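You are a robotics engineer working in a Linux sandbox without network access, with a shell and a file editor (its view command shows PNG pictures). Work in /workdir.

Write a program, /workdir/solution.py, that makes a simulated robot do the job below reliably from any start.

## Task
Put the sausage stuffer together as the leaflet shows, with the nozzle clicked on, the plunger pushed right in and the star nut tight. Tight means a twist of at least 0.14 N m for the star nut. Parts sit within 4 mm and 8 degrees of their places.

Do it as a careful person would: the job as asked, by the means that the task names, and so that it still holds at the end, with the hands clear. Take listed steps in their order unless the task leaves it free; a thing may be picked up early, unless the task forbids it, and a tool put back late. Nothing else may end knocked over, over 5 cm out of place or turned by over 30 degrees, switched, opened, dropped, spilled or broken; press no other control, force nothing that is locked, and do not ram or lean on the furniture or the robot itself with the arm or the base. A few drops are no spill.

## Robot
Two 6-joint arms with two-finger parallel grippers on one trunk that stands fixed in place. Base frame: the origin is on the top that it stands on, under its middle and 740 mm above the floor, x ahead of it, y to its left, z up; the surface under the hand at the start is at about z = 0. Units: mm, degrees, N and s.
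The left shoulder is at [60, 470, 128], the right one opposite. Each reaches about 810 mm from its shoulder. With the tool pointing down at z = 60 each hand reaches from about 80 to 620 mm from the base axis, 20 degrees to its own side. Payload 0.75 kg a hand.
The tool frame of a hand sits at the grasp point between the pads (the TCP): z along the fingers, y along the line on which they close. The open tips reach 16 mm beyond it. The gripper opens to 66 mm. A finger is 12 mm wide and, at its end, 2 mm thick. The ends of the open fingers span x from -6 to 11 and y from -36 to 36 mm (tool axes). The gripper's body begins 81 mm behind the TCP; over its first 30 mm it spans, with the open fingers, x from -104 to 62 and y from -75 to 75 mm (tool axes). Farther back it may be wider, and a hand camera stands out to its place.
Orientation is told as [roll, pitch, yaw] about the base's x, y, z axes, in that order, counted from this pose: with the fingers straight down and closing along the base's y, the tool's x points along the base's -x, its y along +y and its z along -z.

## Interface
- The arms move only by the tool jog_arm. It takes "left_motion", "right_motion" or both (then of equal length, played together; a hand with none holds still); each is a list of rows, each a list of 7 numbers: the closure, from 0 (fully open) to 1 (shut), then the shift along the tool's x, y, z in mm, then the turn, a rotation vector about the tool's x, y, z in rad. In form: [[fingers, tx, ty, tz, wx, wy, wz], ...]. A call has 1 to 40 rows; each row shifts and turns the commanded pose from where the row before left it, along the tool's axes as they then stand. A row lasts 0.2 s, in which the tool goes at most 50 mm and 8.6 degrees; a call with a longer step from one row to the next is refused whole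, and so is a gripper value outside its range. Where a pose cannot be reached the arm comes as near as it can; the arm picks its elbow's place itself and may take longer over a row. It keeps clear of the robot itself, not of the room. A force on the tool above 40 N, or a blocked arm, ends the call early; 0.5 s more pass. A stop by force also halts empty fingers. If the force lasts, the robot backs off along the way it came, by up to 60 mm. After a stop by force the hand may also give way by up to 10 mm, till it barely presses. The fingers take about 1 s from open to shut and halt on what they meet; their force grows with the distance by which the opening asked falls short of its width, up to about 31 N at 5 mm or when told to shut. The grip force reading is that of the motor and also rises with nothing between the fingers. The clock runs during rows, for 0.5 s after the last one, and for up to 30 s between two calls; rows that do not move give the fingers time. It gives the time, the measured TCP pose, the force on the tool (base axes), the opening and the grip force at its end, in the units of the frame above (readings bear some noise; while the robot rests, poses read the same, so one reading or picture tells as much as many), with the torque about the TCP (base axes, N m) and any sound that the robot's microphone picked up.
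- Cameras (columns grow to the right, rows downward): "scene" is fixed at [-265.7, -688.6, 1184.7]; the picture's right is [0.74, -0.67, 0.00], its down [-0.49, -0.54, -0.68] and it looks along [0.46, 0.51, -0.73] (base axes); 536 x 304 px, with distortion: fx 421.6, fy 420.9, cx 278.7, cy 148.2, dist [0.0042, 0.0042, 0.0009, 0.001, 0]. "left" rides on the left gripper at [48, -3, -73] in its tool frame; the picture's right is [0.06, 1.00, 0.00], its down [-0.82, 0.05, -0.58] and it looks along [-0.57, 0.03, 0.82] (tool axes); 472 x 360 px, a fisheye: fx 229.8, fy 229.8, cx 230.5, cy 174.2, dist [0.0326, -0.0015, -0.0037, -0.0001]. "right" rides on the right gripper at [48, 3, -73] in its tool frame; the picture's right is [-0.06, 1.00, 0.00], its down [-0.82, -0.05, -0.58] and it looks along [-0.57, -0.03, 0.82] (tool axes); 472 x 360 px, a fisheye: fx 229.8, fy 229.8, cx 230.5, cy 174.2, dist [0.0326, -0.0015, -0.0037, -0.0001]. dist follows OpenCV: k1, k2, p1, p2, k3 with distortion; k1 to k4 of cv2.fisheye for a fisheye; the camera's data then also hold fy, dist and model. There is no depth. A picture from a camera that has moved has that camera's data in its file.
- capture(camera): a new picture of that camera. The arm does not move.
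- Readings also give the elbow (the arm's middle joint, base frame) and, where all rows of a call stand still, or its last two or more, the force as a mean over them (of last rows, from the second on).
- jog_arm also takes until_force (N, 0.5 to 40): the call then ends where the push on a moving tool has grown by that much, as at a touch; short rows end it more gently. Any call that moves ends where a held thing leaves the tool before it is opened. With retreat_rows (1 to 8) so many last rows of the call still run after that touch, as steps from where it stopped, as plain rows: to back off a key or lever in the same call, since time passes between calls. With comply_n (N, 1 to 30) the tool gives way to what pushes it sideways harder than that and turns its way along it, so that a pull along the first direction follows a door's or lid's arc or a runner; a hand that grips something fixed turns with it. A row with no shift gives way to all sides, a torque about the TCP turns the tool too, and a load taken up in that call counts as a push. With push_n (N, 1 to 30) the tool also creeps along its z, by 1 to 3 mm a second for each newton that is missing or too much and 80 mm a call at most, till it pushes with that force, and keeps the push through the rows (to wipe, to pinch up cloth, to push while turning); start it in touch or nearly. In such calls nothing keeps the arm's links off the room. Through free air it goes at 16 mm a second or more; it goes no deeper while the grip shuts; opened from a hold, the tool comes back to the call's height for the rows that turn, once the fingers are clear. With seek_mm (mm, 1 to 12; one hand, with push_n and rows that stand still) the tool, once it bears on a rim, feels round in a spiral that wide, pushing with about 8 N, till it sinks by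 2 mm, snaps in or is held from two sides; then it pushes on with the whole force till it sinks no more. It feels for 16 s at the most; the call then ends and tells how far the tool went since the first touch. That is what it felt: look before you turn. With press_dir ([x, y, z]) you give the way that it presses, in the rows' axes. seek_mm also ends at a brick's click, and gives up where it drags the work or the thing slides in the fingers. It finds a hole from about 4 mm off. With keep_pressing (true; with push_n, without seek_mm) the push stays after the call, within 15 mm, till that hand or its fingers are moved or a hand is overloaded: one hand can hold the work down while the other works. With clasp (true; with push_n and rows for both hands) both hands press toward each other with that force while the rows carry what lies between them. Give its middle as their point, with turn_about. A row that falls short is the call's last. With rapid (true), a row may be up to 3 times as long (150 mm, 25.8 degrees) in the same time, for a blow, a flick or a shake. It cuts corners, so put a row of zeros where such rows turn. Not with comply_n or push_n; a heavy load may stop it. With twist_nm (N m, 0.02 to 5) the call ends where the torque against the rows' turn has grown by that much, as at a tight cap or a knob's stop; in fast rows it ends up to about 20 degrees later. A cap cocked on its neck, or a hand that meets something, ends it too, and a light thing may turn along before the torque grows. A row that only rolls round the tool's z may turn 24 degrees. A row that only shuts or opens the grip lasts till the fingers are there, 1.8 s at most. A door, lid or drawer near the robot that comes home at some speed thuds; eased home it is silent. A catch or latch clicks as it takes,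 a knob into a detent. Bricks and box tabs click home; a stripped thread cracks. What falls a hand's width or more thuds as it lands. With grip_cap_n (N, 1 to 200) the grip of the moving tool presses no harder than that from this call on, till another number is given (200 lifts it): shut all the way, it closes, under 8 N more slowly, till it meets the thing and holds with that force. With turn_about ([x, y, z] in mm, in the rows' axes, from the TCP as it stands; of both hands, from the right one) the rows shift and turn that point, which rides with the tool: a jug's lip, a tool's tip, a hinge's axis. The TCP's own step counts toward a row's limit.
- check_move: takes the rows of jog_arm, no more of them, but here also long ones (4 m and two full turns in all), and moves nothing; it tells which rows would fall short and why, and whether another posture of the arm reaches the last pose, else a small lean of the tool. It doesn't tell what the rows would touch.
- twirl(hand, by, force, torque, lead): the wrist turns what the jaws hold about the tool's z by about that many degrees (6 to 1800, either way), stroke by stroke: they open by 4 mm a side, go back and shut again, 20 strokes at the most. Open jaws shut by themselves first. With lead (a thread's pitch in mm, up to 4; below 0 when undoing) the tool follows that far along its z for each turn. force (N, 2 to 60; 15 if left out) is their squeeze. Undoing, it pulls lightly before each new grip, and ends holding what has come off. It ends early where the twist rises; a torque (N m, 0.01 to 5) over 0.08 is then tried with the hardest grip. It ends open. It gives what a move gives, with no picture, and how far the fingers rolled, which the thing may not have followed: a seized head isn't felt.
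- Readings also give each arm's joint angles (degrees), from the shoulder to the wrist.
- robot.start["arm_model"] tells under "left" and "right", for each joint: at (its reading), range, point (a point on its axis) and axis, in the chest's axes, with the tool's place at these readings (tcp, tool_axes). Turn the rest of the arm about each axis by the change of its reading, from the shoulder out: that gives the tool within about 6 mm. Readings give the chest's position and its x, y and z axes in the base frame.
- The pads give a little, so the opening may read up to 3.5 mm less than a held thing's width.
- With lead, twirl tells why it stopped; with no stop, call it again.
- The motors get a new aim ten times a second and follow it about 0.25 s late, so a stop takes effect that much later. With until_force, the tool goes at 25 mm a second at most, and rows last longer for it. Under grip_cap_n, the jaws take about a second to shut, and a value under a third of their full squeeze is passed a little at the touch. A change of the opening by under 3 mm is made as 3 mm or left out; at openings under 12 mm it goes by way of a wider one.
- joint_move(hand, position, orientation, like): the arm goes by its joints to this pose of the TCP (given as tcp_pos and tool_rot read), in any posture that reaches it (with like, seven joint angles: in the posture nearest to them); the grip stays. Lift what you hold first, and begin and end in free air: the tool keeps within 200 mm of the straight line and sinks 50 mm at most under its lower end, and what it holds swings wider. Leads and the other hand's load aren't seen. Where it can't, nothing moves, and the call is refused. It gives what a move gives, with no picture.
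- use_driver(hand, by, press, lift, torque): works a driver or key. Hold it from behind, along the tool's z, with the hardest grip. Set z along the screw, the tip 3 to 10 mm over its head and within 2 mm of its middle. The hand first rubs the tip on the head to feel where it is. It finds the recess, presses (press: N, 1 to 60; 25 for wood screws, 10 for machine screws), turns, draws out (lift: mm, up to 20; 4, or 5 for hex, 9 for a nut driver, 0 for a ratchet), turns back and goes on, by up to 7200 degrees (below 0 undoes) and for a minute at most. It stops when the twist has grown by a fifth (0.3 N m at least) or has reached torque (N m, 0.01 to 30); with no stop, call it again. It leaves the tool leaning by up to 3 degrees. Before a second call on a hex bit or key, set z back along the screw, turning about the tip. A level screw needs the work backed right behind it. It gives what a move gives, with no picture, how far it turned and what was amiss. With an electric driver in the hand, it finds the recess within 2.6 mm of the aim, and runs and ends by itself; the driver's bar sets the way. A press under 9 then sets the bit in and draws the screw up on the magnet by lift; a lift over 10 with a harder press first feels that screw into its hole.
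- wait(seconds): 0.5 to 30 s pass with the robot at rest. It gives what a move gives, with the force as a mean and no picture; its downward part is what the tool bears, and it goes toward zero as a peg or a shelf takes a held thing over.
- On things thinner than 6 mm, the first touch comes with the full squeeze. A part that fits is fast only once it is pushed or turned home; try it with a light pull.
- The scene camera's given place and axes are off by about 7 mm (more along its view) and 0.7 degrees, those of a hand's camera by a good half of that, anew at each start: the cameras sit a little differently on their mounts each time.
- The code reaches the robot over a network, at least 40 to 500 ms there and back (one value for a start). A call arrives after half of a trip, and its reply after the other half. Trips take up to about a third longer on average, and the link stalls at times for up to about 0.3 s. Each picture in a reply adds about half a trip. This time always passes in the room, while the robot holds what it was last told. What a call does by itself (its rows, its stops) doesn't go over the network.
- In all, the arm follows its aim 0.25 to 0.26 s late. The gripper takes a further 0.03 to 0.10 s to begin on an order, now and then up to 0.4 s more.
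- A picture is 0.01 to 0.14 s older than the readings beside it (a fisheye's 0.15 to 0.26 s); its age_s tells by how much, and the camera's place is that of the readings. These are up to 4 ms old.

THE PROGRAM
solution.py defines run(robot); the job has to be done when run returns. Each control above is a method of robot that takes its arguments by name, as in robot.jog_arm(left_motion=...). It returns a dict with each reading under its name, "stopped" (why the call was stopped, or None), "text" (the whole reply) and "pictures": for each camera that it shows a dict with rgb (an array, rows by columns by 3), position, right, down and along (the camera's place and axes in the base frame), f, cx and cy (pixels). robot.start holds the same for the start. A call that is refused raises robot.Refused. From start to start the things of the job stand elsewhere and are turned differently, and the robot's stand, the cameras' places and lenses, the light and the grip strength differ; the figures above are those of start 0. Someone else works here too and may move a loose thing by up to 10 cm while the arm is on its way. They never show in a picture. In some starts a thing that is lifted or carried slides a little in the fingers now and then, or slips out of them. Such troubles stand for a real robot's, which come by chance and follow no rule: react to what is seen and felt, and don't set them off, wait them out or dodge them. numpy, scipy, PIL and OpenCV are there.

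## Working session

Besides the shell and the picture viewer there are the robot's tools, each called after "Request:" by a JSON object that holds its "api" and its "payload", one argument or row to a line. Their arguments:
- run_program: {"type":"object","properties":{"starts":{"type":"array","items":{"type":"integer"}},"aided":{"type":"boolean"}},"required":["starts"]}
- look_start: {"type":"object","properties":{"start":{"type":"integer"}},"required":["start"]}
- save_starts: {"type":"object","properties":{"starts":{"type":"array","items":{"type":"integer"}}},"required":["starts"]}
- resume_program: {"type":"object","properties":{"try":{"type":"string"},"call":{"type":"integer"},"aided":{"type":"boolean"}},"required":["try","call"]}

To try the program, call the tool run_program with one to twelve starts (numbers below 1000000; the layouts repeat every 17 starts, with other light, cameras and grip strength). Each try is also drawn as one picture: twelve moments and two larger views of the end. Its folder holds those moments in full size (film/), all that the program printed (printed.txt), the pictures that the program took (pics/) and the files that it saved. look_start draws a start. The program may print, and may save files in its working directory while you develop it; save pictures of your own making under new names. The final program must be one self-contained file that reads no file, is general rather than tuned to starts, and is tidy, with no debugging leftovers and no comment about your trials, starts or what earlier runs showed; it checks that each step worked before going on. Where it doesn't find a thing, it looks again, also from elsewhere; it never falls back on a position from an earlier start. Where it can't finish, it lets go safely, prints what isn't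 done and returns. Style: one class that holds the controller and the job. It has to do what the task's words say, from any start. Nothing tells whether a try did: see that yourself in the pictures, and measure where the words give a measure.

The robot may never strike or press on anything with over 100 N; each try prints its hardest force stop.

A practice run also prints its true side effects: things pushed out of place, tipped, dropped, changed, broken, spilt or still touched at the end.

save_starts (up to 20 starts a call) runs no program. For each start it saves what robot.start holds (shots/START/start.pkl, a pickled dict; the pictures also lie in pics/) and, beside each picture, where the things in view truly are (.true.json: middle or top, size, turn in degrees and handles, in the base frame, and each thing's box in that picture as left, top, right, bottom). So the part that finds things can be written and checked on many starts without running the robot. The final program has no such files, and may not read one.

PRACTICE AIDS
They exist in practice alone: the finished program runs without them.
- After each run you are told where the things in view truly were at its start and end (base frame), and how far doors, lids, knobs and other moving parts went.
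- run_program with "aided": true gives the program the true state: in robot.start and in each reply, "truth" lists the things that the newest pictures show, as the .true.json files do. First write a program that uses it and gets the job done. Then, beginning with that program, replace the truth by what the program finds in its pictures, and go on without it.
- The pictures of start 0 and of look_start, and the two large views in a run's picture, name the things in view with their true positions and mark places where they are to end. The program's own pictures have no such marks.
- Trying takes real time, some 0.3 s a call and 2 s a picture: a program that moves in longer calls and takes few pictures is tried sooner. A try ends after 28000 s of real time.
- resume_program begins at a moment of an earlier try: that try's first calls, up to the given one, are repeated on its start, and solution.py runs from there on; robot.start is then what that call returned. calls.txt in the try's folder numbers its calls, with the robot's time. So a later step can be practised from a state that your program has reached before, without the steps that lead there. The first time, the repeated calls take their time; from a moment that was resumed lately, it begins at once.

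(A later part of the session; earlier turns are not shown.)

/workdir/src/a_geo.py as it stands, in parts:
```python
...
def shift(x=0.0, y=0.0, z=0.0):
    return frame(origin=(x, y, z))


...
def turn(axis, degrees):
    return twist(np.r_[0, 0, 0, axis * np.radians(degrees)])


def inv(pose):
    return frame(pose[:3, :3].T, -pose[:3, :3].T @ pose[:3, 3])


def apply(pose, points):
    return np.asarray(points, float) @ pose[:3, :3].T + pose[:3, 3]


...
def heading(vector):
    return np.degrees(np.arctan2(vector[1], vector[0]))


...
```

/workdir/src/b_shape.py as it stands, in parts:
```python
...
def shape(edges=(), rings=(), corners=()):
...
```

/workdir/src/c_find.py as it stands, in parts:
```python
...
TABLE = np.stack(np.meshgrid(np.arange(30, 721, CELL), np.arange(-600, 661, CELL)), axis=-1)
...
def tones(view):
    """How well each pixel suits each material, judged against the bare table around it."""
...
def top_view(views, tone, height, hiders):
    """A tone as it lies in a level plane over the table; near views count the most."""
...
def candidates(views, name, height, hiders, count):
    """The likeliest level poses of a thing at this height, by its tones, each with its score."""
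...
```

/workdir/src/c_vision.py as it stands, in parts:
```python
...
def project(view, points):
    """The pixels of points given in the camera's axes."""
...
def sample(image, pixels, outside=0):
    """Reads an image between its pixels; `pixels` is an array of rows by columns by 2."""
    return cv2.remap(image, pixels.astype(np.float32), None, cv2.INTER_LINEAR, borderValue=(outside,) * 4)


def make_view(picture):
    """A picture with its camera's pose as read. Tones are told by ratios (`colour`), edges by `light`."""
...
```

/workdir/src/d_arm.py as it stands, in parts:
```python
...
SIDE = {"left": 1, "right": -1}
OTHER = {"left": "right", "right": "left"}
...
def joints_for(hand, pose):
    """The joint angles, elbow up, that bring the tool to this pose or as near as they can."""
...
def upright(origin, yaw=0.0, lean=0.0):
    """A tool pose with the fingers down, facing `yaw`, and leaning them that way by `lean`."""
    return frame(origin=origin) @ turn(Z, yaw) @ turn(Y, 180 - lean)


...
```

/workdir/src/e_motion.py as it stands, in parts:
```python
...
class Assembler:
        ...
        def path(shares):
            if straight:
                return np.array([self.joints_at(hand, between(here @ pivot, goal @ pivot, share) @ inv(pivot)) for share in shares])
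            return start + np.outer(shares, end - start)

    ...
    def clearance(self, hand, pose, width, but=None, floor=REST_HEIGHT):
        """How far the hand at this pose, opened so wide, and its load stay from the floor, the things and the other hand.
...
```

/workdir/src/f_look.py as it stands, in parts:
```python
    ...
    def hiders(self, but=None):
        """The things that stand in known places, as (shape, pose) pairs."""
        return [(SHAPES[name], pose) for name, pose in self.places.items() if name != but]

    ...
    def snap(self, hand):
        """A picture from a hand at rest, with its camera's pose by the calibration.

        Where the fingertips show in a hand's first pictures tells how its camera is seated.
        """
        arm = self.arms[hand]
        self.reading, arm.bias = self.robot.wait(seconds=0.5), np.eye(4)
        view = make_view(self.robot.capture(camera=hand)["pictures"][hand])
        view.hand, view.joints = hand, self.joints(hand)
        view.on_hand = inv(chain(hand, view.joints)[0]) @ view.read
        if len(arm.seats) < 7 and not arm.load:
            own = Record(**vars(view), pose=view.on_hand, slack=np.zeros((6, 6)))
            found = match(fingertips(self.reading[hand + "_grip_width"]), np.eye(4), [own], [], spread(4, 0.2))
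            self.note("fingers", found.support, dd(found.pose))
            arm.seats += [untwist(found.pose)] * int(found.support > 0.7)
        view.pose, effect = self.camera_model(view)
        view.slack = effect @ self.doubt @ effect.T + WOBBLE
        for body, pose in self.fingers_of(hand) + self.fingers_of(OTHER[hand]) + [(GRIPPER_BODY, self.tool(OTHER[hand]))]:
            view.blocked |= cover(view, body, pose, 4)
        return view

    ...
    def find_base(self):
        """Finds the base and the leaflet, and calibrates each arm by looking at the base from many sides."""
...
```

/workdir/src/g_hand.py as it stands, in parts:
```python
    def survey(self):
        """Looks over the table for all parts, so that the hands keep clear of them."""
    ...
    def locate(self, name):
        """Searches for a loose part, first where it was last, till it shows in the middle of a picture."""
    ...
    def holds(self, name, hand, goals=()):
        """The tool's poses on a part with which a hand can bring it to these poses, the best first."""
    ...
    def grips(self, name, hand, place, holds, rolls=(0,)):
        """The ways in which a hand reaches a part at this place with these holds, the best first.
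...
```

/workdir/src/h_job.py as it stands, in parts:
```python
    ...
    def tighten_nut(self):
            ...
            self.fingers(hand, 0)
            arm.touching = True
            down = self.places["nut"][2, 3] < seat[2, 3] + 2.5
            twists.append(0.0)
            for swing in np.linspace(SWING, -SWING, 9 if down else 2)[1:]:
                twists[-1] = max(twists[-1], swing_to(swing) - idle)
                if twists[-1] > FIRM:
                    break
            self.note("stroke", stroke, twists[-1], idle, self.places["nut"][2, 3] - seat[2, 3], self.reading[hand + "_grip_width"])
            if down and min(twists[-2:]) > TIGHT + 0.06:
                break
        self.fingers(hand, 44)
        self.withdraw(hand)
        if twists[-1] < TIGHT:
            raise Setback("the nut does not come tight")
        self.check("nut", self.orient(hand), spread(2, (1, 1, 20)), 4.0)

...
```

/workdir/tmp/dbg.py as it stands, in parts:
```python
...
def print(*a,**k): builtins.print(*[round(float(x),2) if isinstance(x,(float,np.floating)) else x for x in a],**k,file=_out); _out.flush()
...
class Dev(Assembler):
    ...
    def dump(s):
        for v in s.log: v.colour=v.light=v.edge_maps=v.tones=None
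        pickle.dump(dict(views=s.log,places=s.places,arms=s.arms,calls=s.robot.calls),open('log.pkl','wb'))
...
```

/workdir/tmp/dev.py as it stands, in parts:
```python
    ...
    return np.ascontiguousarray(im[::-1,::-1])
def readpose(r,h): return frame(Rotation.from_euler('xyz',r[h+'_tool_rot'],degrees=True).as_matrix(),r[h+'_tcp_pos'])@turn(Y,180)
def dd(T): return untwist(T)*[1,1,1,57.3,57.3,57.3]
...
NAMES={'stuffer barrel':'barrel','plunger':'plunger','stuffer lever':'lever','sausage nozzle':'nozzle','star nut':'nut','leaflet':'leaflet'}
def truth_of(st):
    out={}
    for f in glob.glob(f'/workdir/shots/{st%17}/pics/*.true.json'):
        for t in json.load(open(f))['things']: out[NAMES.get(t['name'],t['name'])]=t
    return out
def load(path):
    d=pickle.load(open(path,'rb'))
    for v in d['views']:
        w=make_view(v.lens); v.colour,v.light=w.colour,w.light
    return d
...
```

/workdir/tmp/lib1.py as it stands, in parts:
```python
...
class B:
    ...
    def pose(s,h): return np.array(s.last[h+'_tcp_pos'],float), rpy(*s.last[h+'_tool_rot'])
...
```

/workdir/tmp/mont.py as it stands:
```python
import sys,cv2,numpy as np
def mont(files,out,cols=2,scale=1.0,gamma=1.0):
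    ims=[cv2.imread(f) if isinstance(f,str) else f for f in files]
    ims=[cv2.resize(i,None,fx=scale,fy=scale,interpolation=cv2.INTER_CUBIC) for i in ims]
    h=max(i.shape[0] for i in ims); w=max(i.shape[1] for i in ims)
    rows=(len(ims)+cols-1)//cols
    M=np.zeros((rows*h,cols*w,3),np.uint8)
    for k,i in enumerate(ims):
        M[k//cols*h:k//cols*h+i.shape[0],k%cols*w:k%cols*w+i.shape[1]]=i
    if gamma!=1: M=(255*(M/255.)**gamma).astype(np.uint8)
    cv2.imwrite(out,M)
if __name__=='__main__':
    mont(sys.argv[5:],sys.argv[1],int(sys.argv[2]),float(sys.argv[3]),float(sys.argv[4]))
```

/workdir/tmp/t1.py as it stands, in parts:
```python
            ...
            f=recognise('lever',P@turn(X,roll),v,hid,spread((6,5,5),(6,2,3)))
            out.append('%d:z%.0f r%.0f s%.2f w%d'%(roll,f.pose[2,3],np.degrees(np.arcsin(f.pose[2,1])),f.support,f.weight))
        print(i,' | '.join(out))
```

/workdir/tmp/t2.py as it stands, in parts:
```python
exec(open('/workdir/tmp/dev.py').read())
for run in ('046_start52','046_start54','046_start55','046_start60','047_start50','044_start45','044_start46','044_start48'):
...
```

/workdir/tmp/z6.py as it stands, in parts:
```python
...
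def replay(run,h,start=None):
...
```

Request:
{"api": "run_program", "payload": {
  "starts": [89]
}}

```text
start 89: the program ran to its end; ended at 125 s after 67 calls; force stops 0; side effects: none; picture: runs/059_start89/film.png
truly, at the start (base frame, mm): stuffer barrel middle [100.0, 159.0, 42.0], turned 22.0 degrees; plunger middle [123.0, -172.0, 33.0], turned -117.0 degrees; stuffer lever middle [394.0, -205.0, 6.0], turned -175.0 degrees; sausage nozzle middle [195.0, 370.0, 30.0], turned -108.0 degrees; star nut middle [376.0, 300.0, 11.0], turned 18.0 degrees; nozzle rest middle [195.0, 364.0, 13.0], turned -88.0 degrees; leaflet middle [608.0, 157.0, 133.0], turned -90.0 degrees; lever rest middle [380.0, -290.0, 8.0], turned 180.0 degrees; barrel rest middle [96.0, 159.0, 15.0], turned -68.0 degrees; meat basin middle [580.0, 580.0, 36.0], turned -90.0 degrees
truly, at the end (base frame, mm): stuffer barrel middle [100.0, 159.0, 42.0], turned 22.0 degrees; plunger middle [123.0, -172.0, 33.0], turned -117.0 degrees; stuffer lever middle [394.0, -205.0, 6.0], turned -175.0 degrees; sausage nozzle middle [195.0, 370.0, 30.0], turned -108.0 degrees; barrel rest middle [96.0, 159.0, 15.0], turned -68.0 degrees; nozzle rest middle [195.0, 364.0, 13.0], turned -88.0 degrees; lever rest middle [380.0, -290.0, 8.0], turned 180.0 degrees; plunger rest middle [126.0, -165.0, 14.0], turned -117.0 degrees
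```

```bash
cd /workdir && grep -v -E "route|base#|aim|fingers" runs/059_start89/dbg.txt | cut -c1-200 | tail -45
```

```text
111s [64] barrel [101.4 160.8  41.7] -67.75 0.71
111s [64] nozzle [196.6 373.6  24.7] -86.54 0.87
111s [64] plunger [ 126.2 -167.    31.7] -117.42 0.82
111s [64] lever [ 395.8 -197.2    1.5] -174.02 0.88
111s [64] nut [376.1 302.7  10.1] -10.45 0.87
MARK survey call 64 t=111
  located#20 s0.69 w122 l0.96 [101.5 160.7  42.5] ypr -67.9 -0.8 -0.1 barrel
MARK located call 67 t=125
{'left': array([-0.2,  0. ,  0.2, -0.5, -0.3, -0.3]), 'right': array([-0.2, -0.1,  0.1,  1.4, -1.6, -0.5])}
base [339.3  45.8   2.7] -89.73
leaflet [441.  36.   0.] -90.0
nozzle [196.6 373.6  24.7] -86.54
plunger [ 126.2 -167.    31.7] -117.42
lever [ 395.8 -197.2    1.5] -174.02
nut [376.1 302.7  10.1] -10.45
barrel [101.5 160.7  42.5] -67.87
11 27
1.62 [  2.8   1.9   7.   -1.9 168.6 -22.2] [ 73.1  -3.2 132.8  21.4  41.6  -8.3] 23.83
1.65 [  3.4   1.7   6.5  -1.  173.6 -22.8] [ 72.7  -0.5 129.1  20.1  47.5  -7.6] 23.89
1.84 [  2.1   2.    7.4  -2.8 163.7 -21.6] [ 73.6  -5.8 136.6  23.   35.4  -9.4] 23.76
1.9 [  2.8   2.5   6.8  -2.6 167.6 -29.5] [ 69.5  -2.7 133.5  29.5  42.7 -17.2] 21.22
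1.94 [  4.    1.6   5.8  -0.  178.5 -23.5] [ 72.4   2.5 125.4  19.   53.3  -7. ] 23.8
1.99 [  3.4   2.3   6.3  -1.3 172.4 -30.4] [ 69.3   0.1 129.7  27.1  48.5 -15.4] 21.28
2.1 [  4.    1.    5.9  -0.  179.3 -15.7] [ 75.6   2.3 124.6  12.7  53.1   0.1] 26.55
2.32 [  4.    2.1   5.6  -0.  177.3 -31.3] [ 69.2   3.  126.   25.2  54.1 -14. ] 21.2
2.45 [  2.1   2.6   7.2  -3.8 162.7 -28.7] [ 69.9  -5.2 137.2  32.7  36.8 -19.7] 21.16
2.45 [   4.5    1.5    5.8   -1.  -173.6   22.8] [ 72.2   5.5 121.6  18.1  59.   -6.5] 23.75
2.55 [   4.5    1.     5.9   -0.7 -174.4   15.3] [ 75.2   5.3 120.9  12.6  59.   -0.1] 26.49
2.87 [   4.5    2.     5.6   -1.3 -172.4   30.4] [ 69.2   6.  122.2  23.6  59.7 -12.9] 21.15
2.89 [  3.4   2.8   6.1  -1.7 171.  -37.9] [ 66.    1.1 130.2  33.7  50.1 -22.8] 18.85
2.9 [  2.8   3.1   6.6  -3.2 166.2 -36.8] [ 66.1  -1.7 134.   37.   44.7 -25.5] 18.79
3.21 [   5.1    1.5    5.6   -1.9 -168.6   22.2] [ 72.1   8.6 117.8  17.4  64.6  -6.1] 23.69
3.22 [  4.    2.5   5.4  -0.  175.7 -39. ] [ 66.1   3.9 126.5  31.   55.4 -20.7] 18.76
3.25 [   5.1    1.     5.8   -1.3 -169.4   14.8] [ 74.9   8.4 117.2  12.5  64.6  -0.2] 26.44
3.56 [  2.1   3.2   6.9  -4.7 161.4 -35.8] [ 66.3  -4.2 137.8  41.3  39.2 -29.1] 18.73
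3.65 [   5.1    2.     5.5   -2.6 -167.6   29.5] [ 69.3   9.1 118.4  22.2  65.2 -11.9] 21.09
3.78 [   4.5    2.5    5.4   -1.7 -171.    37.9] [ 66.3   6.9 122.7  28.8  60.8 -19. ] 18.71
cpu 22.04 rss MB 404.66
```

```bash
cd /workdir && cat runs/057_start89/pics/$(ls runs/057_start89/pics | grep json | sed -n 5p) | head -c 700; ls runs/057_start89/pics | grep png | tr '\n' ' '; cat src/c_find.py
```

```text
{"position": [156.6, 170.5, 297.0], "right": [0.5688, 0.8224, 0.0014], "down": [0.6334, -0.4391, 0.6372], "along": [0.5247, -0.3616, -0.7706], "f": 229.8, "cx": 230.5, "cy": 174.2, "fy": 229.8, "dist": [0.0326, -0.0015, -0.0037, -0.0001], "model": "fisheye", "age_s": 0.169}000_left.png 000_right.png 000_scene.png 006_left.png 010_left.png 013_left.png 017_left.png 020_left.png 024_left.png 028_left.png 032_left.png 038_right.png 042_right.png 046_right.png 050_right.png 054_right.png 058_right.png 062_right.png 068_right.png 073_right.png 078_left.png 081_left.png 085_left.png 089_left.png 099_left.png 109_left.png 120_left.png 130_left.png 140_left.png 150_left.png 

# ---------------------------------------------------------------- searching the table

CELL = 3.0
TABLE = np.stack(np.meshgrid(np.arange(30, 721, CELL), np.arange(-600, 661, CELL)), axis=-1)

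# For each thing, slices of its shape: the tone, the slice's height in the shape, and how much the
# same tone just outside the slice speaks against it.
LOOKS = {
    "base": (("board", 15, 1.0), ("red", 45, 0.0)),
    "leaflet": (("paper", 3, 1.0), ("paper", 60, 0.0)),
    "barrel": (("steel", 0, 1.0),),
    "nozzle": (("white", 0, 1.0),),
    "plunger": (("cream", 0, 1.0),),
    "lever": (("red", 0, 1.0), ("board", 3.5, 0.5)),
    "nut": (("black", 4, 1.5),),
}
# How far off a pose found by tones alone may be.
ROUGH = {
    "base": spread((6, 6, 12), (3, 3, 2)),
    "barrel": spread((16, 5, 5), (0.1, 1.5, 4)),
    "nozzle": spread(5, (0.1, 3, 4)),
    "plunger": spread((16, 4, 5), (3, 2, 3)),
    "lever": spread((20, 4, 5), (8, 2, 3)),
    "nut": spread(4, (1, 1, 20)),
}


def ramp(values, low, high):
    return np.clip((values - low) / (high - low), 0, 1)


def tones(view):
    """How well each pixel suits each material, judged against the bare table around it."""
    if view.tones is None:
        colour = view.colour
        bare = (abs(colour[..., 1:] - (0.14, -0.22)) < 0.11).all(2) & (view.blocked == 0) & (colour[..., 0] > 4.2)
        usual = np.median(colour[bare], axis=0) if bare.sum() > 500 else np.float32([4.95, 0.14, -0.22])
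        bare = (bare & (abs(colour - usual) < (0.4, 0.07, 0.07)).all(2)).astype(np.float32)[..., None]
        sums = cv2.GaussianBlur(np.dstack([bare * (colour - usual), bare]), (0, 0), 22)
        light, red, blue = (colour - usual - sums[..., :3] / (sums[..., 3:] + 0.03)).transpose(2, 0, 1)
        view.tones = {
            "red": ramp(red + blue, 0.35, 0.6),
            "board": ramp(red + 0.3 * blue, 0.08, 0.18) * ramp(-light, 0.1, 0.3),
            "white": ramp(light, 0.05, 0.25) * ramp(blue - red, 0.1, 0.22),
            "paper": ramp(light, -0.7, -0.4) * ramp(blue - red, 0.1, 0.22) * ramp(red, -0.3, -0.22),
            "steel": ramp(blue - red - 0.3 * np.minimum(light, 0), 0.04, 0.14) * ramp(light, -2.2, -1.5) * ramp(-light, -0.4, -0.2),
            "cream": ramp(light - 1.5 * blue - red, 0.08, 0.25) * ramp(-red, -0.09, -0.04) * ramp(-blue, -0.12, -0.06),
            "black": ramp(-light, 0.7, 1.1) * ramp(-red, -0.3, -0.15),
            "wood": ramp(red + 0.3 * blue, 0.12, 0.2) * ramp(-red - blue, -0.45, -0.3),
            "table": ramp(-abs(red), -0.14, -0.08) * ramp(-abs(blue), -0.14, -0.08) * ramp(light, -0.7, -0.45),
        }
    return view.tones


def top_view(views, tone, height, hiders):
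    """A tone as it lies in a level plane over the table; near views count the most."""
    points, total, weights = np.dstack([TABLE, np.full(TABLE.shape[:2], height)]), 0.0, 0.0
    for view in views:
        local = apply(inv(view.pose), points)
        pixels = project(view, local)
        weight = (sample(view.blocked, pixels, 1) == 0) * (300 / np.maximum(np.linalg.norm(local, axis=2), 250)) ** 4
        for body, pose in hiders:
            eye, corners = apply(inv(pose), view.pose[:3, 3]), np.concatenate(body.corners)
            behind = weight > 0.01
            behind[behind] = hidden(box(*zip(corners.min(0), corners.max(0))), eye, apply(inv(pose), points[behind]), 4.0)
            weight[behind] *= ~hidden(body, eye, apply(inv(pose), points[behind]), 4.0)
        total, weights = total + weight * sample(tones(view)[tone].astype(np.float32), pixels), weights + weight
    return np.float32(total / (weights + 0.05))


def section(name, level):
    """A level slice of a thing on a square grid: the grid's points and their distances from the thing."""
    size = int(np.linalg.norm(np.concatenate(SHAPES[name].corners)[:, :2], axis=1).max() / CELL) + 6
    steps = np.arange(-size, size + 1) * CELL
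    points = np.stack(np.meshgrid(steps, steps, level), axis=-1)[:, :, 0]
    return points, gap(SHAPES[name], points.reshape(-1, 3)).reshape(points.shape[:2])


def candidates(views, name, height, hiders, count):
    """The likeliest level poses of a thing at this height, by its tones, each with its score."""
    yaws = np.array({"nut": (0, 30), "leaflet": range(-108, -71, 3)}.get(name, range(0, 360, 6)))
    scores = 0.0
    for tone, level, against in LOOKS[name]:
        distance, plan = section(name, level)[1], top_view(views, tone, height + level, hiders)
        inside, halo = distance < -0.5, (distance > 5) & (distance < 14) & (cv2.dilate(np.uint8(distance < 0), np.ones((11, 11))) > 0)
        kernel, middle = np.float32(inside / inside.sum() - against * halo / halo.sum()), (len(distance) // 2,) * 2
        scores = scores + np.array([cv2.filter2D(plan, -1, cv2.warpAffine(kernel, cv2.getRotationMatrix2D(middle, -yaw, 1), kernel.shape),
                                                 borderType=cv2.BORDER_CONSTANT) for yaw in yaws.tolist()]) / len(LOOKS[name])
    found = []
    while len(found) < count and scores.max() > 0.25:
        k, row, column = np.unravel_index(scores.argmax(), scores.shape)
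        found.append((shift(*TABLE[row, column], height) @ turn(Z, yaws[k]), scores.max()))
        scores[abs((yaws - yaws[k] + 180) % 360 - 180) < 60, max(row - 12, 0):row + 13, max(column - 12, 0):column + 13] = 0
    return found


def recognise(name, pose, view, hiders, doubt):
    """Matches a thing to one view, whose pose is taken as right; `likeness` tells how well its tones suit."""
    view = Record(**{**vars(view), "slack": np.zeros((6, 6)), "edge_maps": edge_maps(view), "tones": tones(view)})
    if len(seen_edges(view, SHAPES[name], pose, hiders).points) < 10:
        return Record(pose=pose, support=0.0, weight=0.0, likeness=0.0)
    found, shares = match(SHAPES[name], pose, [view], hiders, doubt), []
    for tone, level, _ in LOOKS[name]:
        points, distance = section(name, level)
        pixels = project(view, apply(inv(view.pose) @ found.pose, points[distance < -0.5]))[None]
        free = sample(view.blocked, pixels, 1) == 0
        shares += [sample(view.tones[tone].astype(np.float32), pixels)[free].mean()] if free.sum() > 5 else []
    found.likeness = np.mean(shares) if shares else 0.0
    return found


def search(name, heights, views, hiders):
    """The pose in which the views show a thing best, or None."""
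    best, most = None, 0.0
    for height in heights:
        for pose, score in candidates(views, name, height, hiders, 4):
            view = max(views, key=lambda view: seen_edges(view, SHAPES[name], pose, hiders).weights.sum())
            found = recognise(name, pose, view, hiders, ROUGH[name])
            merit = found.weight * found.support * found.likeness * (found.support > 0.5)
            if name == "nut":    # it may lie on its side, where its tone tells more than its edges
                merit = found.support + score - 1.07
            if merit > most and found.likeness > (0.55 if name == "lever" else 0.3) and found.weight > 10:
                best, most = found, merit
    return best


def plunger_attitude(pose, views, hiders):
    """The plunger's fit in close views, rolled so that its pin is where it shows; the support is the pin's."""
    fits = [match(SHAPES["plunger"], pose @ turn(X, roll), views, hiders, spread(4, (8, 1.5, 2))) for roll in (0, 22, -22)]
    pose = max(fits, key=lambda found: found.weight * found.support).pose
    pins = [(fit(PIN_SHAPE, pose @ turn(X, roll), views, hiders, spread(1.2, (4, 0.1, 0.1)), (3, 2, 1.5, 1.5)).support, roll)
            for roll in (0, 90, -90)]
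    print("   pins", np.round(pins, 2).tolist())  # self.note(
    return Record(pose=pose @ turn(X, max(pins)[1]), support=max(pins)[0])


def lever_attitude(pose, views, hiders):
    """The lever's fit in close views from both sides: it may lean on its rest, or stand on its edge."""
    level, doubt = shift(*pose[:3, 3]) @ turn(Z, heading(pose[:, 0])), spread((5, 4, 5), (8, 2, 2))
    fits = [match(SHAPES["lever"], level @ turn(X, roll), views, hiders, doubt) for roll in (0, 25, -25, 55, -55, 85, -85)]
    print("   attitudes", [(int(np.degrees(np.arctan2(f.pose[2, 1], f.pose[2, 2]))), int(f.pose[2, 3]), round(float(f.support), 2), int(f.weight)) for f in fits])  # self.note(
    return max(fits, key=lambda found: found.support)


def nut_attitude(pose, views, hiders):
    """The nut's fit in close views: upright, upside down, on its side, or leaning on its hub."""
    body, fits, outward = SHAPES["nut"], [], heading(pose[:3, 3] - SHOULDER[views[0].hand])
    for tilt, yaws in ((0, (-15, 15)), (180, (-10, 10)), (90, range(0, 360, 30)), (48, range(0, 360, 30))):
        height, carry = -apply(turn(X, tilt), body.skin)[:, 2].min(), adjoint(turn(X, -tilt))
        doubt = carry @ spread((4, 4, 1.5), (5 if tilt == 48 else 1, 1, 12)) @ carry.T + spread(0, (0, 0, 12))
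        for yaw in yaws:
            found = match(body, shift(*pose[:2, 3], height) @ turn(Z, outward + yaw) @ turn(X, tilt), views, hiders, doubt)
            fits.append((found.support * np.sqrt(found.weight) * np.exp(-((found.pose[2, 3] - height) / 10) ** 2), found))
    print("   attitudes", [(int(tilt_of(f.pose)), int(heading(f.pose[:, 0])), round(float(f.support), 2), round(float(m), 1)) for m, f in sorted(fits, key=lambda x: -x[0])[:5]])  # self.note(
    return max(fits, key=lambda entry: entry[0])[1]


def plan_at(plan, points):
    """Reads a top view at these points of the table."""
    return sample(plan, (np.atleast_2d(points)[None, :, :2] - TABLE[0, 0]) / CELL)[0]
```

```bash
cd /workdir && cat > tmp/replay.py <<'E'
# offline replay of a tidy run's pictures; needs a dev log of the same start for the cameras' places on the hands
exec(open('/workdir/tmp/dev.py').read())
import re
class Replay(Assembler):
    def __init__(s,run,devrun):
        d=pickle.load(open(f'/workdir/runs/{devrun}/log.pkl','rb'))
        s.on={h:next(v.on_hand for v in d['views'] if v.hand==h) for h in SIDE}
        s.pics=[p for p in sorted(glob.glob(f'/workdir/runs/{run}/pics/*.png'),key=lambda p:int(os.path.basename(p).split('_')[0])) if not os.path.basename(p).startswith('000_')]
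        s.cur={}; s.width={'left':65.9,'right':65.9}; s.log=[]
        for h in SIDE: s.put(h,upright((300,SIDE[h]*440,260)))
        super().__init__(Record(start=s.cur,wait=s.wait,capture=s.capture,Refused=KeyError))
    def put(s,h,T):
        s.cur[h+'_tcp_pos']=T[:3,3]; s.cur[h+'_tool_rot']=Rotation.from_matrix((T@turn(Y,180))[:3,:3]).as_euler('xyz',degrees=True); s.cur[h+'_grip_width']=s.width[h]
    def wait(s,seconds):
        p=s.pics.pop(0); j=json.load(open(p[:-3]+'json')); j['rgb']=cv2.imread(p)[:,:,::-1].copy(); h=p.split('_')[-1][:-4]
        s.pic={h:j}; s.name=os.path.basename(p); s.put(h,make_view(j).read@inv(s.on[h]))
        if not s.arms[OTHER[h]].load: s.put(OTHER[h],upright((300,SIDE[OTHER[h]]*440,260)))
        return s.cur
    def capture(s,camera): return {'pictures':s.pic}
    def aim_at(s,*a,**k): pass
    def park(s,*a): pass
    def mark(s,*a): pass
    def snap(s,h):
        v=super().snap(h); s.log.append(v); return v
    def note(s,tag,*a):
        if tag in('fingers','base'): return
        print(s.name,tag,*[('s%.2f w%d'%(x.support,x.weight),x.pose[:3,3]) if hasattr(x,'support') else x for x in a if not hasattr(x,'lens') and not isinstance(x,list)])
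E
cat > tmp/t89.py <<'E'
exec(open('/workdir/tmp/replay.py').read())
a=Replay('057_start89','059_start89')
a.find_base(); a.survey(); a.locate('barrel')
print({h:m.offsets for h,m in a.arms.items()})
for k,p in a.places.items(): print(k,p[:3,3],heading(p[:,0]))
seat=a.seat('barrel'); holds=a.holds('barrel','left',[seat,shift(z=60)@seat])
plans=a.grips('barrel','left',a.places['barrel'],holds,range(-30,31,5))
print(len(holds),len(plans))
for p in plans[:5]: print(p.cost,dd(p.take),joints_for('left',p.tool),a.clearance('left',p.tool,66,'barrel',0))
E
python3 tmp/t89.py
```

```text
085_left.png barrel [101.53 160.95  42.46] -67.88019824876864 0.6816204706239885
085_left.png nozzle [195.97 372.16  28.51] -87.54429754670586 0.8857091837493859
085_left.png plunger [ 126.36 -167.37   32.56] -117.29140287109931 0.859984537080963
085_left.png lever [ 384.09 -201.75    8.7 ] 4.446854652228784 0.8887759226607869
085_left.png nut [376.49 303.13  11.09] -6.503878972177677 0.8370988770714263
089_left.png located ('s0.68 w121', array([101.53, 160.97,  42.9 ])) barrel
{'left': array([-0.25,  0.01,  0.24, -0.49, -0.25, -0.34]), 'right': array([-0.21, -0.03, -0.02,  1.32, -1.49, -0.41])}
base [339.43  46.13   2.66] -89.70760200606881
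leaflet [165. -87.   0.] -78.0
nozzle [195.97 372.16  28.51] -87.54429754670586
plunger [ 126.36 -167.37   32.56] -117.29140287109931
lever [ 384.09 -201.75    8.7 ] 4.446854652228784
nut [376.49 303.13  11.09] -6.503878972177677
barrel [101.53 160.97  42.9 ] -67.80131215688118
11 27
1.6529942211238124 [  2.79   1.87   6.99  -1.94 168.63 -22.2 ] [ 73.21  -3.81 133.48  21.4   40.57  -8.43] -16.80017390586391
1.6813974977101005 [  3.43   1.73   6.45  -1.   173.56 -22.85] [ 72.79  -1.04 129.74  20.07  46.55  -7.64] -16.673474537757176
1.8849001822345657 [  2.09   1.98   7.39  -2.84 163.7  -21.55] [ 73.78  -6.35 137.21  23.11  34.36  -9.53] -16.212286814636933
1.9077335408361595 [  2.79   2.47   6.8   -2.58 167.56 -29.55] [ 69.62  -3.22 134.12  29.81  41.75 -17.63] -15.887920070338637
1.9602438003291516 [  4.     1.55   5.8   -0.   178.47 -23.5 ] [ 72.49   1.89 126.01  19.01  52.34  -7.03] -16.29499488764505
```

```bash
cd /workdir && cat > tmp/tl.py <<'E'
exec(open('/workdir/tmp/dev.py').read())
import re
for st in range(17):
    t=truth_of(st); b=[k for k in t]
    L=t['leaflet']; print(st,{k:v for k,v in L.items() if k not in('name','box','box_px')}, [k for k in t if k not in NAMES.values() and 'rest' not in k])
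E
python3 tmp/tl.py | cut -c1-250; cat > tmp/tl2.py <<'E'
exec(open('/workdir/tmp/dev.py').read())
for f in sorted(glob.glob('/workdir/runs/0[345]*/state_survey.pkl')):
    p=pickle.load(open(f,'rb'))['places']; st=int(f.split('start')[1].split('/')[0])
    print(f.split('/')[3],st%17,p['base'][:2,3].round(),(p['leaflet'][:2,3],round(heading(p['leaflet'][:,0]))) if 'leaflet' in p else None)
E
python3 tmp/tl2.py | sort -k2,2n | cut -c1-120
```

```text
0 {'centre': [703.0, 117.0, 133.0], 'size': [420.0, 193.0, 265.0], 'yaw': -89.0, 'tilt': 0, 'foot_top_z': [0.0, 265.0]} []
1 {'centre': [693.0, -14.0, 133.0], 'size': [420.0, 193.0, 265.0], 'yaw': -89.0, 'tilt': 0, 'foot_top_z': [0.0, 265.0]} []
2 {'centre': [691.0, 198.0, 133.0], 'size': [420.0, 193.0, 265.0], 'yaw': -92.0, 'tilt': 0, 'foot_top_z': [0.0, 265.0]} []
3 {'centre': [681.0, 48.0, 133.0], 'size': [420.0, 193.0, 265.0], 'yaw': -81.0, 'tilt': 0, 'foot_top_z': [0.0, 265.0]} []
4 {'centre': [608.0, 157.0, 133.0], 'size': [420.0, 193.0, 265.0], 'yaw': -90.0, 'tilt': 0, 'foot_top_z': [0.0, 265.0]} []
5 {'centre': [589.0, 257.0, 133.0], 'size': [420.0, 193.0, 265.0], 'yaw': -82.0, 'tilt': 0, 'foot_top_z': [0.0, 265.0]} ['meat basin']
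6 {'centre': [662.0, 73.0, 133.0], 'size': [420.0, 193.0, 265.0], 'yaw': -83.0, 'tilt': 0, 'foot_top_z': [0.0, 265.0]} []
031_start17 0 [437.  44.] (array([620.36, 125.07]), -88)
030_start1 1 [443.  49.] (array([624.85, -12.33]), -88)
046_start52 1 [443.  48.] (array([600., -15.]), -87)
048_start52 1 [443.  48.] (array([600.,  -6.]), -90)
052_start52 1 [443.  48.] (array([600.,  -3.]), -90)
054_start69 1 [443.  48.] (array([600.,  -9.]), -87)
031_start19 2 [437. 141.] (array([600.46, 205.36]), -92)
030_start3 3 [430.  42.] (array([583.25,  38.84]), -82)
033_start20 3 [429.  42.] (array([582.37,  39.39]), -82)
046_start54 3 [430.  43.] (array([573.,  27.]), -81)
054_start71 3 [430.  43.] (array([570.,  39.]), -84)
030_start4 4 [339.  47.] (array([518.19, 168.15]), -86)
033_start21 4 [339.  46.] (array([521.13, 167.94]), -86)
034_start21 4 [339.  46.] (array([513., 165.]), -90)
046_start55 4 [340.  47.] (array([513., 165.]), -90)
047_start55 4 [340.  47.] (array([513., 165.]), -90)
048_start55 4 [340.  47.] (array([513., 168.]), -90)
049_start55 4 [340.  47.] (array([513., 168.]), -90)
052_start55 4 [340.  47.] (array([513., 168.]), -90)
054_start72 4 [339.  45.] (array([513., 165.]), -90)
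059_start89 4 [339.  46.] (array([441.,  36.]), -90)
033_start22 5 [392.  97.] (array([534.63, 239.64]), -76)
054_start73 5 [392.  97.] (array([501., 255.]), -81)
030_start6 6 [433.  49.] (array([567.13,  73.4 ]), -82)
048_start57 6 [433.  48.] (array([561.,  75.]), -84)
033_start24 7 [437. 145.] (array([558.5 , 178.21]), -91)
034_start24 7 [438. 145.] (array([555., 177.]), -93)
048_start58 7 [438. 145.] (array([552., 174.]), -90)
054_start75 7 [437. 146.] (array([555., 177.]), -93)
030_start8 8 [444. 145.] (array([613.49, 209.77]), -90)
033_start25 8 [444. 145.] (array([619.89, 211.97]), -88)
034_start26 9 [443.  48.] (array([594., 120.]), -87)
039_start43 9 [443.  47.] (array([594., 120.]), -87)
040_start43 9 [444.  47.] (array([594., 117.]), -87)
041_start43 9 [444.  47.] (array([594., 120.]), -87)
042_start43 9 [443.  47.] (array([594., 120.]), -87)
043_start43 9 [443.  47.] (array([594., 117.]), -87)
044_start43 9 [443.  47.] (array([594., 120.]), -87)
046_start60 9 [444.  47.] (array([594., 120.]), -87)
047_start43 9 [443.  47.] (array([594., 117.]), -87)
047_start60 9 [444.  47.] (array([594., 120.]), -87)
048_start60 9 [444.  47.] (array([594., 114.]), -84)
049_start43 9 [443.  47.] (array([591., 114.]), -84)
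052_start60 9 [444.  47.] (array([594., 114.]), -84)
030_start10 10 [435.  45.] (array([580.07, 120.58]), -84)
034_start27 10 [436.  45.] (array([573., 111.]), -84)
039_start44 10 [435.  45.] (array([570., 114.]), -84)
040_start44 10 [435.  45.] (array([570., 114.]), -84)
041_start44 10 [435.  45.] (array([570., 114.]), -84)
042_start44 10 [435.  45.] (array([570., 114.]), -84)
043_start44 10 [435.  45.] (array([570., 114.]), -84)
031_start11 11 [436.  42.] (array([560.33,  60.89]), -91)
034_start28 11 [436.  42.] (array([558.,  60.]), -90)
039_start45 11 [436.  42.] (array([555.,  60.]), -90)
044_start45 11 [436.  42.] (array([555.,  57.]), -90)
051_start62 11 [437.  42.] (array([555.,  60.]), -90)
052_start62 11 [437.  42.] (array([558.,  60.]), -90)
031_start12 12 [432. 147.] (array([568.91, 240.15]), -76)
033_start29 12 [431. 147.] None
039_start46 12 [432. 147.] (array([546., 246.]), -81)
040_start46 12 [432. 147.] (array([546., 246.]), -81)
041_start46 12 [432. 147.] (array([546., 246.]), -81)
042_start46 12 [432. 147.] (array([546., 246.]), -81)
043_start46 12 [432. 147.] (array([546., 246.]), -81)
044_start46 12 [432. 147.] (array([546., 246.]), -81)
051_start63 12 [432. 146.] (array([543., 249.]), -81)
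052_start63 12 [432. 146.] (array([543., 249.]), -81)
033_start30 13 [385.  -3.] (array([523.01,  87.81]), -96)
039_start47 13 [385.  -3.] (array([519.,  87.]), -96)
040_start47 13 [385.  -3.] (array([522.,  87.]), -96)
041_start47 13 [385.  -3.] (array([519.,  87.]), -96)
042_start47 13 [385.  -3.] (array([519.,  87.]), -96)
043_start47 13 [385.  -3.] (array([519.,  87.]), -96)
031_start14 14 [438.  51.] (array([614.98, 137.15]), -90)
039_start48 14 [438.  51.] (array([600., 129.]), -90)
044_start48 14 [438.  51.] (array([600., 126.]), -90)
033_start32 15 [336. -59.] (array([508.  ,  19.85]), -90)
048_start49 15 [335. -59.] (array([504.,  12.]), -90)
052_start49 15 [335. -59.] (array([504.,  12.]), -90)
031_start16 16 [438. 142.] (array([611.46, 143.48]), -90)
034_start33 16 [438. 142.] (array([606., 144.]), -90)
047_start50 16 [438. 142.] (array([606., 144.]), -90)
049_start50 16 [438. 142.] (array([606., 147.]), -90)Traceback (most recent call last):
  File "/workdir/tmp/tl.py", line 5, in <module>
    L=t['leaflet']; print(st,{k:v for k,v in L.items() if k not in('name','box','box_px')}, [k for k in t if k not in NAMES.values() and 'rest' not in k])
      ~^^^^^^^^^^^
KeyError: 'leaflet'
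```

```bash
cd /workdir && cat > tmp/t89.py <<'E'
exec(open('/workdir/tmp/replay.py').read())
a=Replay('057_start89','059_start89')
a.find_base()
vs=[a.log[k] for k in (1,5,6,8,12,13)]
top=[top_view(vs,'paper',h,a.hiders('leaflet')) for h in (3,60)]
print([(p[:2,3],heading(p[:,0]),s) for p,s in candidates(vs,'leaflet',0,a.hiders('leaflet'),5)])
row1=np.hstack([cv2.resize(v.lens['rgb'][:,:,::-1],(236,180)) for v in vs])
row2=np.hstack([cv2.resize(np.uint8(255*tones(v)['paper']*(v.blocked==0)),(236,180)) for v in vs])
row3=np.hstack([np.uint8(255*t) for t in top]); row3=np.pad(row3,((0,0),(0,row1.shape[1]-row3.shape[1])))
cv2.imwrite('/workdir/tmp/a.png',np.vstack([row1,np.dstack([np.vstack([row2,row3])]*3)]))
E
python3 tmp/t89.py
```

```text
[(array([165., -87.]), np.float64(-78.0), np.float32(0.44919276)), (array([441.,  36.]), np.float64(-90.0), np.float32(0.44563234)), (array([156., -48.]), np.float64(-78.0), np.float32(0.4381482)), (array([ 174., -126.]), np.float64(-78.0), np.float32(0.42603886)), (array([ 213., -141.]), np.float64(-72.0), np.float32(0.41130728))]
```

View /workdir/tmp/a.png

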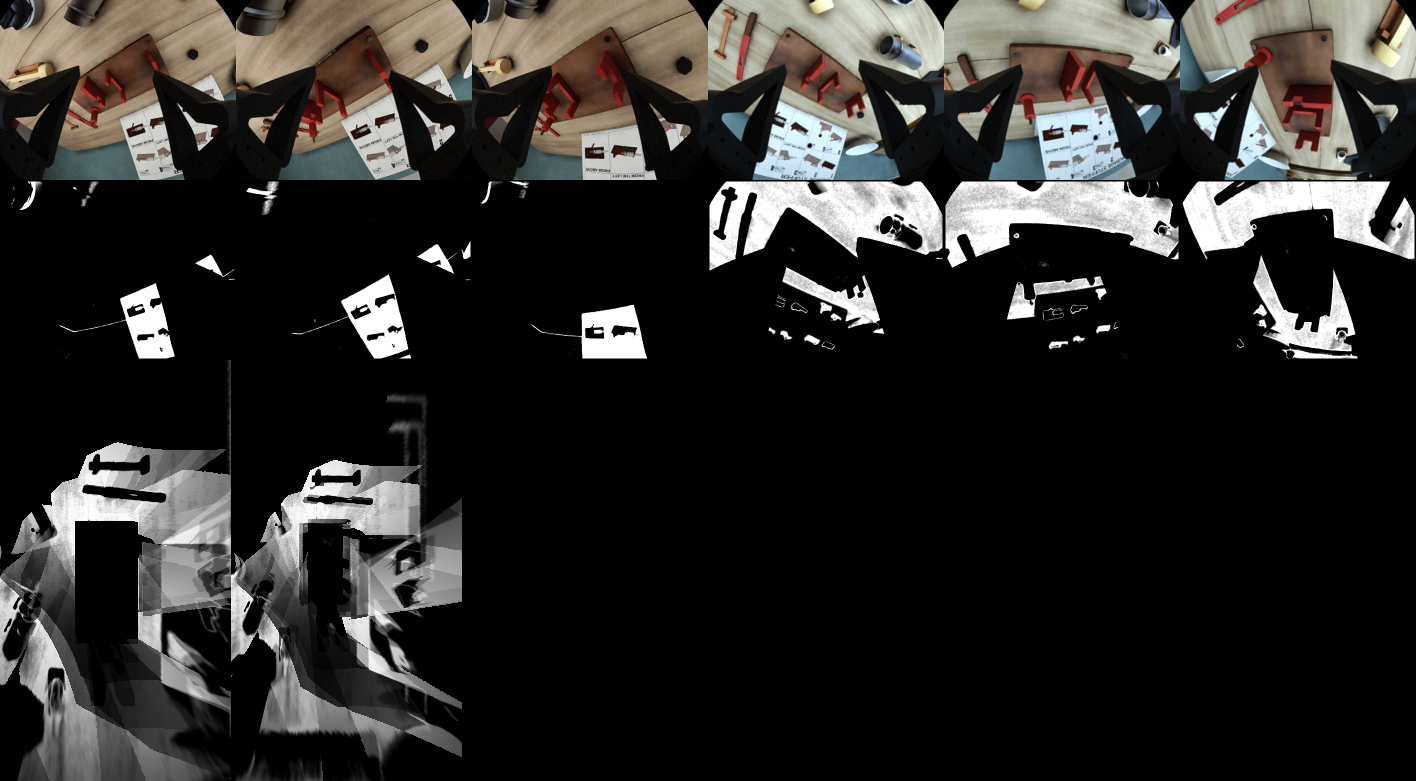

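```bash
cd /workdir && cat > tmp/tc.py <<'E'
exec(open('/workdir/tmp/dev.py').read())
seen={}
for r in sorted(glob.glob('/workdir/runs/0*_start*')):
    st=int(r.split('start')[1]); n=len(glob.glob(r+'/pics/*.png'))
    if n>seen.get(st,(0,))[0]: seen[st]=(n,r)
def view_of(p):
    j=json.load(open(p[:-3]+'json')); j['rgb']=cv2.imread(p)[:,:,::-1].copy(); v=make_view(j); v.pose=v.read; return v
def mode(v):
    px=project(v,apply(inv(v.pose),np.dstack([TABLE,0*TABLE[...,0]])[::3,::3]))
    c=sample(v.colour,px); ok=(sample(v.blocked,px,1)==0)&(c[...,0]>4.2)
    c=c[ok]; 
    h,xe,ye=np.histogram2d(c[:,1],c[:,2],bins=60,range=((-.3,.6),(-.65,.25)))
    h=cv2.GaussianBlur(h,(0,0),1.2); i,j=np.unravel_index(h.argmax(),h.shape); m=np.array([xe[i],ye[j]])+.0075
    k=(abs(c[:,1:]-m)<.05).all(1); return np.r_[np.median(c[k],0),k.mean()]
out=[]
for st,(n,r) in sorted(seen.items()):
    for h in SIDE:
        ps=sorted(glob.glob(r+f'/pics/*_{h}.png'),key=lambda p:int(os.path.basename(p).split('_')[0]))
        if len(ps)<8: continue
        ms=np.array([mode(view_of(p)) for p in ps[:9]])
        out.append((st,h,ms))
pickle.dump(out,open('/workdir/tmp/tc.pkl','wb'))
for st,h,ms in sorted(out,key=lambda o:-abs(np.median(o[2],0)[1:3]-(.14,-.22)).max())[:25]:
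    print(st,h,'first',ms[0],'median',np.median(ms,0),'sd',ms.std(0),'maxdev',abs(ms-ms[0]).max(0)[1:3])
A=np.array([np.median(o[2],0) for o in out]); print(len(A),A.mean(0),A.std(0),A.min(0),A.max(0))
D=np.array([abs(o[2]-o[2][0]).max(0) for o in out]); print(np.percentile(D,[50,90,99,100],axis=0))
D=np.array([abs(np.median(o[2],0)-o[2][0]) for o in out]); print(np.percentile(D,[50,90,99,100],axis=0))
E
python3 tmp/tc.py
```

```text
89 right first [ 5.15  0.   -0.1   0.76] median [ 5.18 -0.01 -0.09  0.63] sd [0.03 0.   0.01 0.07] maxdev [0.01 0.03]
80 left first [ 5.13  0.04 -0.1   0.63] median [ 5.11  0.04 -0.11  0.63] sd [0.06 0.   0.   0.07] maxdev [0.   0.01]
82 left first [ 4.97  0.22 -0.31  0.68] median [ 5.    0.22 -0.31  0.68] sd [0.04 0.   0.   0.06] maxdev [0.01 0.01]
26 right first [ 5.27  0.05 -0.17  0.7 ] median [ 5.19  0.05 -0.16  0.6 ] sd [0.05 0.   0.01 0.07] maxdev [0.01 0.01]
14 left first [ 4.93  0.04 -0.2   0.7 ] median [ 4.93  0.05 -0.2   0.69] sd [0.06 0.01 0.   0.06] maxdev [0.03 0.01]
1 right first [ 4.91  0.06 -0.18  0.65] median [ 4.96  0.05 -0.17  0.68] sd [0.06 0.   0.01 0.06] maxdev [0.02 0.03]
78 left first [ 5.35  0.08 -0.13  0.7 ] median [ 5.25  0.08 -0.13  0.63] sd [0.06 0.   0.01 0.04] maxdev [0.   0.02]
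27 left first [ 5.01  0.22 -0.25  0.75] median [ 4.87  0.23 -0.25  0.64] sd [0.1  0.01 0.   0.06] maxdev [0.03 0.01]
26 left first [ 5.21  0.06 -0.13  0.59] median [ 5.21  0.06 -0.14  0.59] sd [0.08 0.   0.01 0.06] maxdev [0.01 0.02]
64 left first [ 5.01  0.07 -0.13  0.67] median [ 5.01  0.08 -0.14  0.58] sd [0.13 0.04 0.05 0.11] maxdev [0.11 0.16]
80 right first [ 4.94  0.11 -0.16  0.8 ] median [ 4.97  0.1  -0.14  0.58] sd [0.02 0.   0.01 0.1 ] maxdev [0.01 0.03]
64 right first [ 4.86  0.07 -0.14  0.7 ] median [ 4.98  0.06 -0.14  0.63] sd [0.06 0.01 0.01 0.05] maxdev [0.01 0.02]
67 left first [ 5.13  0.12 -0.14  0.76] median [ 5.16  0.12 -0.14  0.67] sd [0.07 0.   0.   0.05] maxdev [0.01 0.01]
73 right first [ 5.03  0.17 -0.2   0.66] median [ 5.23  0.14 -0.15  0.41] sd [0.19 0.06 0.09 0.15] maxdev [0.14 0.2 ]
82 right first [ 5.02  0.17 -0.29  0.71] median [ 4.97  0.17 -0.29  0.62] sd [0.04 0.01 0.   0.07] maxdev [0.01 0.01]
6 right first [ 5.11  0.11 -0.17  0.66] median [ 5.16  0.11 -0.15  0.59] sd [0.04 0.   0.01 0.04] maxdev [0.01 0.03]
72 left first [ 4.8   0.19 -0.29  0.67] median [ 4.8   0.2  -0.29  0.72] sd [0.03 0.01 0.   0.05] maxdev [0.02 0.  ]
55 right first [ 5.06  0.1  -0.18  0.75] median [ 5.16  0.09 -0.15  0.61] sd [0.03 0.   0.01 0.07] maxdev [0.01 0.03]
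49 left first [ 5.    0.07 -0.16  0.67] median [ 4.91  0.07 -0.17  0.62] sd [0.05 0.01 0.01 0.05] maxdev [0.02 0.01]
25 right first [ 5.01  0.1  -0.18  0.76] median [ 5.13  0.09 -0.15  0.55] sd [0.05 0.01 0.01 0.08] maxdev [0.02 0.04]
52 right first [ 4.92  0.11 -0.16  0.66] median [ 4.91  0.1  -0.15  0.68] sd [0.03 0.01 0.01 0.05] maxdev [0.02 0.02]
67 right first [ 5.18  0.13 -0.16  0.72] median [ 5.19  0.13 -0.15  0.62] sd [0.05 0.   0.   0.05] maxdev [0.01 0.01]
87 left first [ 5.03  0.08 -0.15  0.73] median [ 4.98  0.08 -0.15  0.68] sd [0.06 0.   0.   0.05] maxdev [0.01 0.01]
54 right first [ 4.91  0.2  -0.29  0.71] median [ 4.94  0.19 -0.28  0.68] sd [0.06 0.01 0.   0.07] maxdev [0.03 0.01]
52 left first [ 5.13  0.11 -0.16  0.74] median [ 5.07  0.11 -0.16  0.71] sd [0.07 0.   0.   0.04] maxdev [0.01 0.01]
178 [ 5.03  0.13 -0.21  0.6 ] [0.12 0.03 0.04 0.07] [ 4.73 -0.01 -0.31  0.4 ] [ 5.36  0.23 -0.09  0.77]
[[0.16 0.02 0.02 0.16]
 [0.33 0.1  0.15 0.28]
 [0.58 0.15 0.21 0.45]
 [0.61 0.15 0.22 0.48]]
[[0.05 0.01 0.   0.05]
 [0.13 0.02 0.02 0.14]
 [0.31 0.05 0.06 0.24]
 [0.45 0.09 0.14 0.3 ]]
```

```bash
cd /workdir && grep -l "falls short" runs/*/dbg.txt runs/*/printed.txt; for f in $(grep -l "falls short" runs/0[45]*/dbg.txt); do echo $f; grep -B7 "falls short" $f | cut -c1-260 | head -24; done
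```

```text
runs/030_start4/dbg.txt
runs/040_start47/dbg.txt
runs/048_start52/dbg.txt
runs/052_start60/dbg.txt
runs/045_start52/printed.txt
runs/045_start54/printed.txt
runs/045_start55/printed.txt
runs/050_start63/printed.txt
runs/057_start87/printed.txt
runs/040_start47/dbg.txt
  attitude#29 s0.70 w132 l0.86 [ 211.5 -155.9   36.3] ypr -119.6 0.5 -67.6 plunger -112.4
240s [110] roll right 11.78 0.37 78.0
  spot#30 s0.63 w89 l0.85 [ 212.8 -158.    36.2] ypr -120.1 -0.0 -68.3 plunger
  spot#31 s0.64 w147 l0.68 [ 213.1 -158.    34.7] ypr -119.6 0.6 -69.2 plunger
  spot#32 s0.61 w155 l0.63 [ 212.6 -157.8   34.3] ypr -119.7 0.7 -70.1 plunger
271s [125] shut 46.4 32.8 [-0.2  0.6  0.5  0.2 -0.3 -0.2]
   [127] TEXT None ['right hand out of reach, approached as far as the arm can: row 13 (row 13: joint 6 at its end (1 is at the shoulder); short by 2.0 mm and 4.0 degrees)']
Setback while plunger: the right arm falls short
   [132] TEXT None ['right hand out of reach, approached as far as the arm can: row 7 (row 7: joint 6 at its end (1 is at the shoulder); short by 10.0 mm and 1.0 degrees)']
Setback while plunger: the right arm falls short
runs/048_start52/dbg.txt
1319s [869] aim 0 10 300.0
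  base#154 right sup 0.73 w 83 [ 1.1  1.1  1.8  0.2  0.  -0.1]
  located#154 s0.90 w27 l0.97 [ 288.6 -347.4   10.6] ypr 12.4 0.2 0.0 nut
1325s [872] plan 0.64 [ -1.7   0.   13.1   0.  155.    0. ] [   0.8   -1.5   13.1 -142.5   82.3   31.6]
  spot#155 s0.70 w48 l1.00 [ 289.  -348.2   11. ] ypr 13.3 0.0 0.5 nut
1335s [876] replan 0.63 [ -0.5   0.   12.9   0.  160.    0. ] [  0.2   0.4  12.9 145.6  84.1 -25.7]
   [878] TEXT None ['right hand out of reach, approached as far as the arm can: row 22 (row 22: joint 6 at its end (1 is at the shoulder); short by 3.0 mm and 3.0 degrees)']
Setback while starting the nut: the right arm falls short
runs/052_start60/dbg.txt
285s [186]   sink [-0.  -0.2 -4.9] 0.44 [-0.1, 1.0, 2.0]
285s [187]   sink [-0.1 -0.1 -4.9] 0.69 [-2.0, 3.7, 5.6]
286s [188]   sink [-0.2 -0.2 -5. ] 0.91 [-1.4, 3.1, 7.4]
286s [188] laid [-0.3  0.6 -0.2 -0.1 -0.2 -0.1]
293s [192] aim 0 20 300.0
293s [192] route left [(15, 0), (15, 140), (15, 180), (14, 220), (15, 260), (16, 300)]
   [193] TEXT None ['left hand out of reach, approached as far as the arm can: row 8 (row 8: joint 5 at its end (1 is at the shoulder); short by 10.0 mm and 0.0 degrees)']
Setback while moving the nut aside: the left arm falls short
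```

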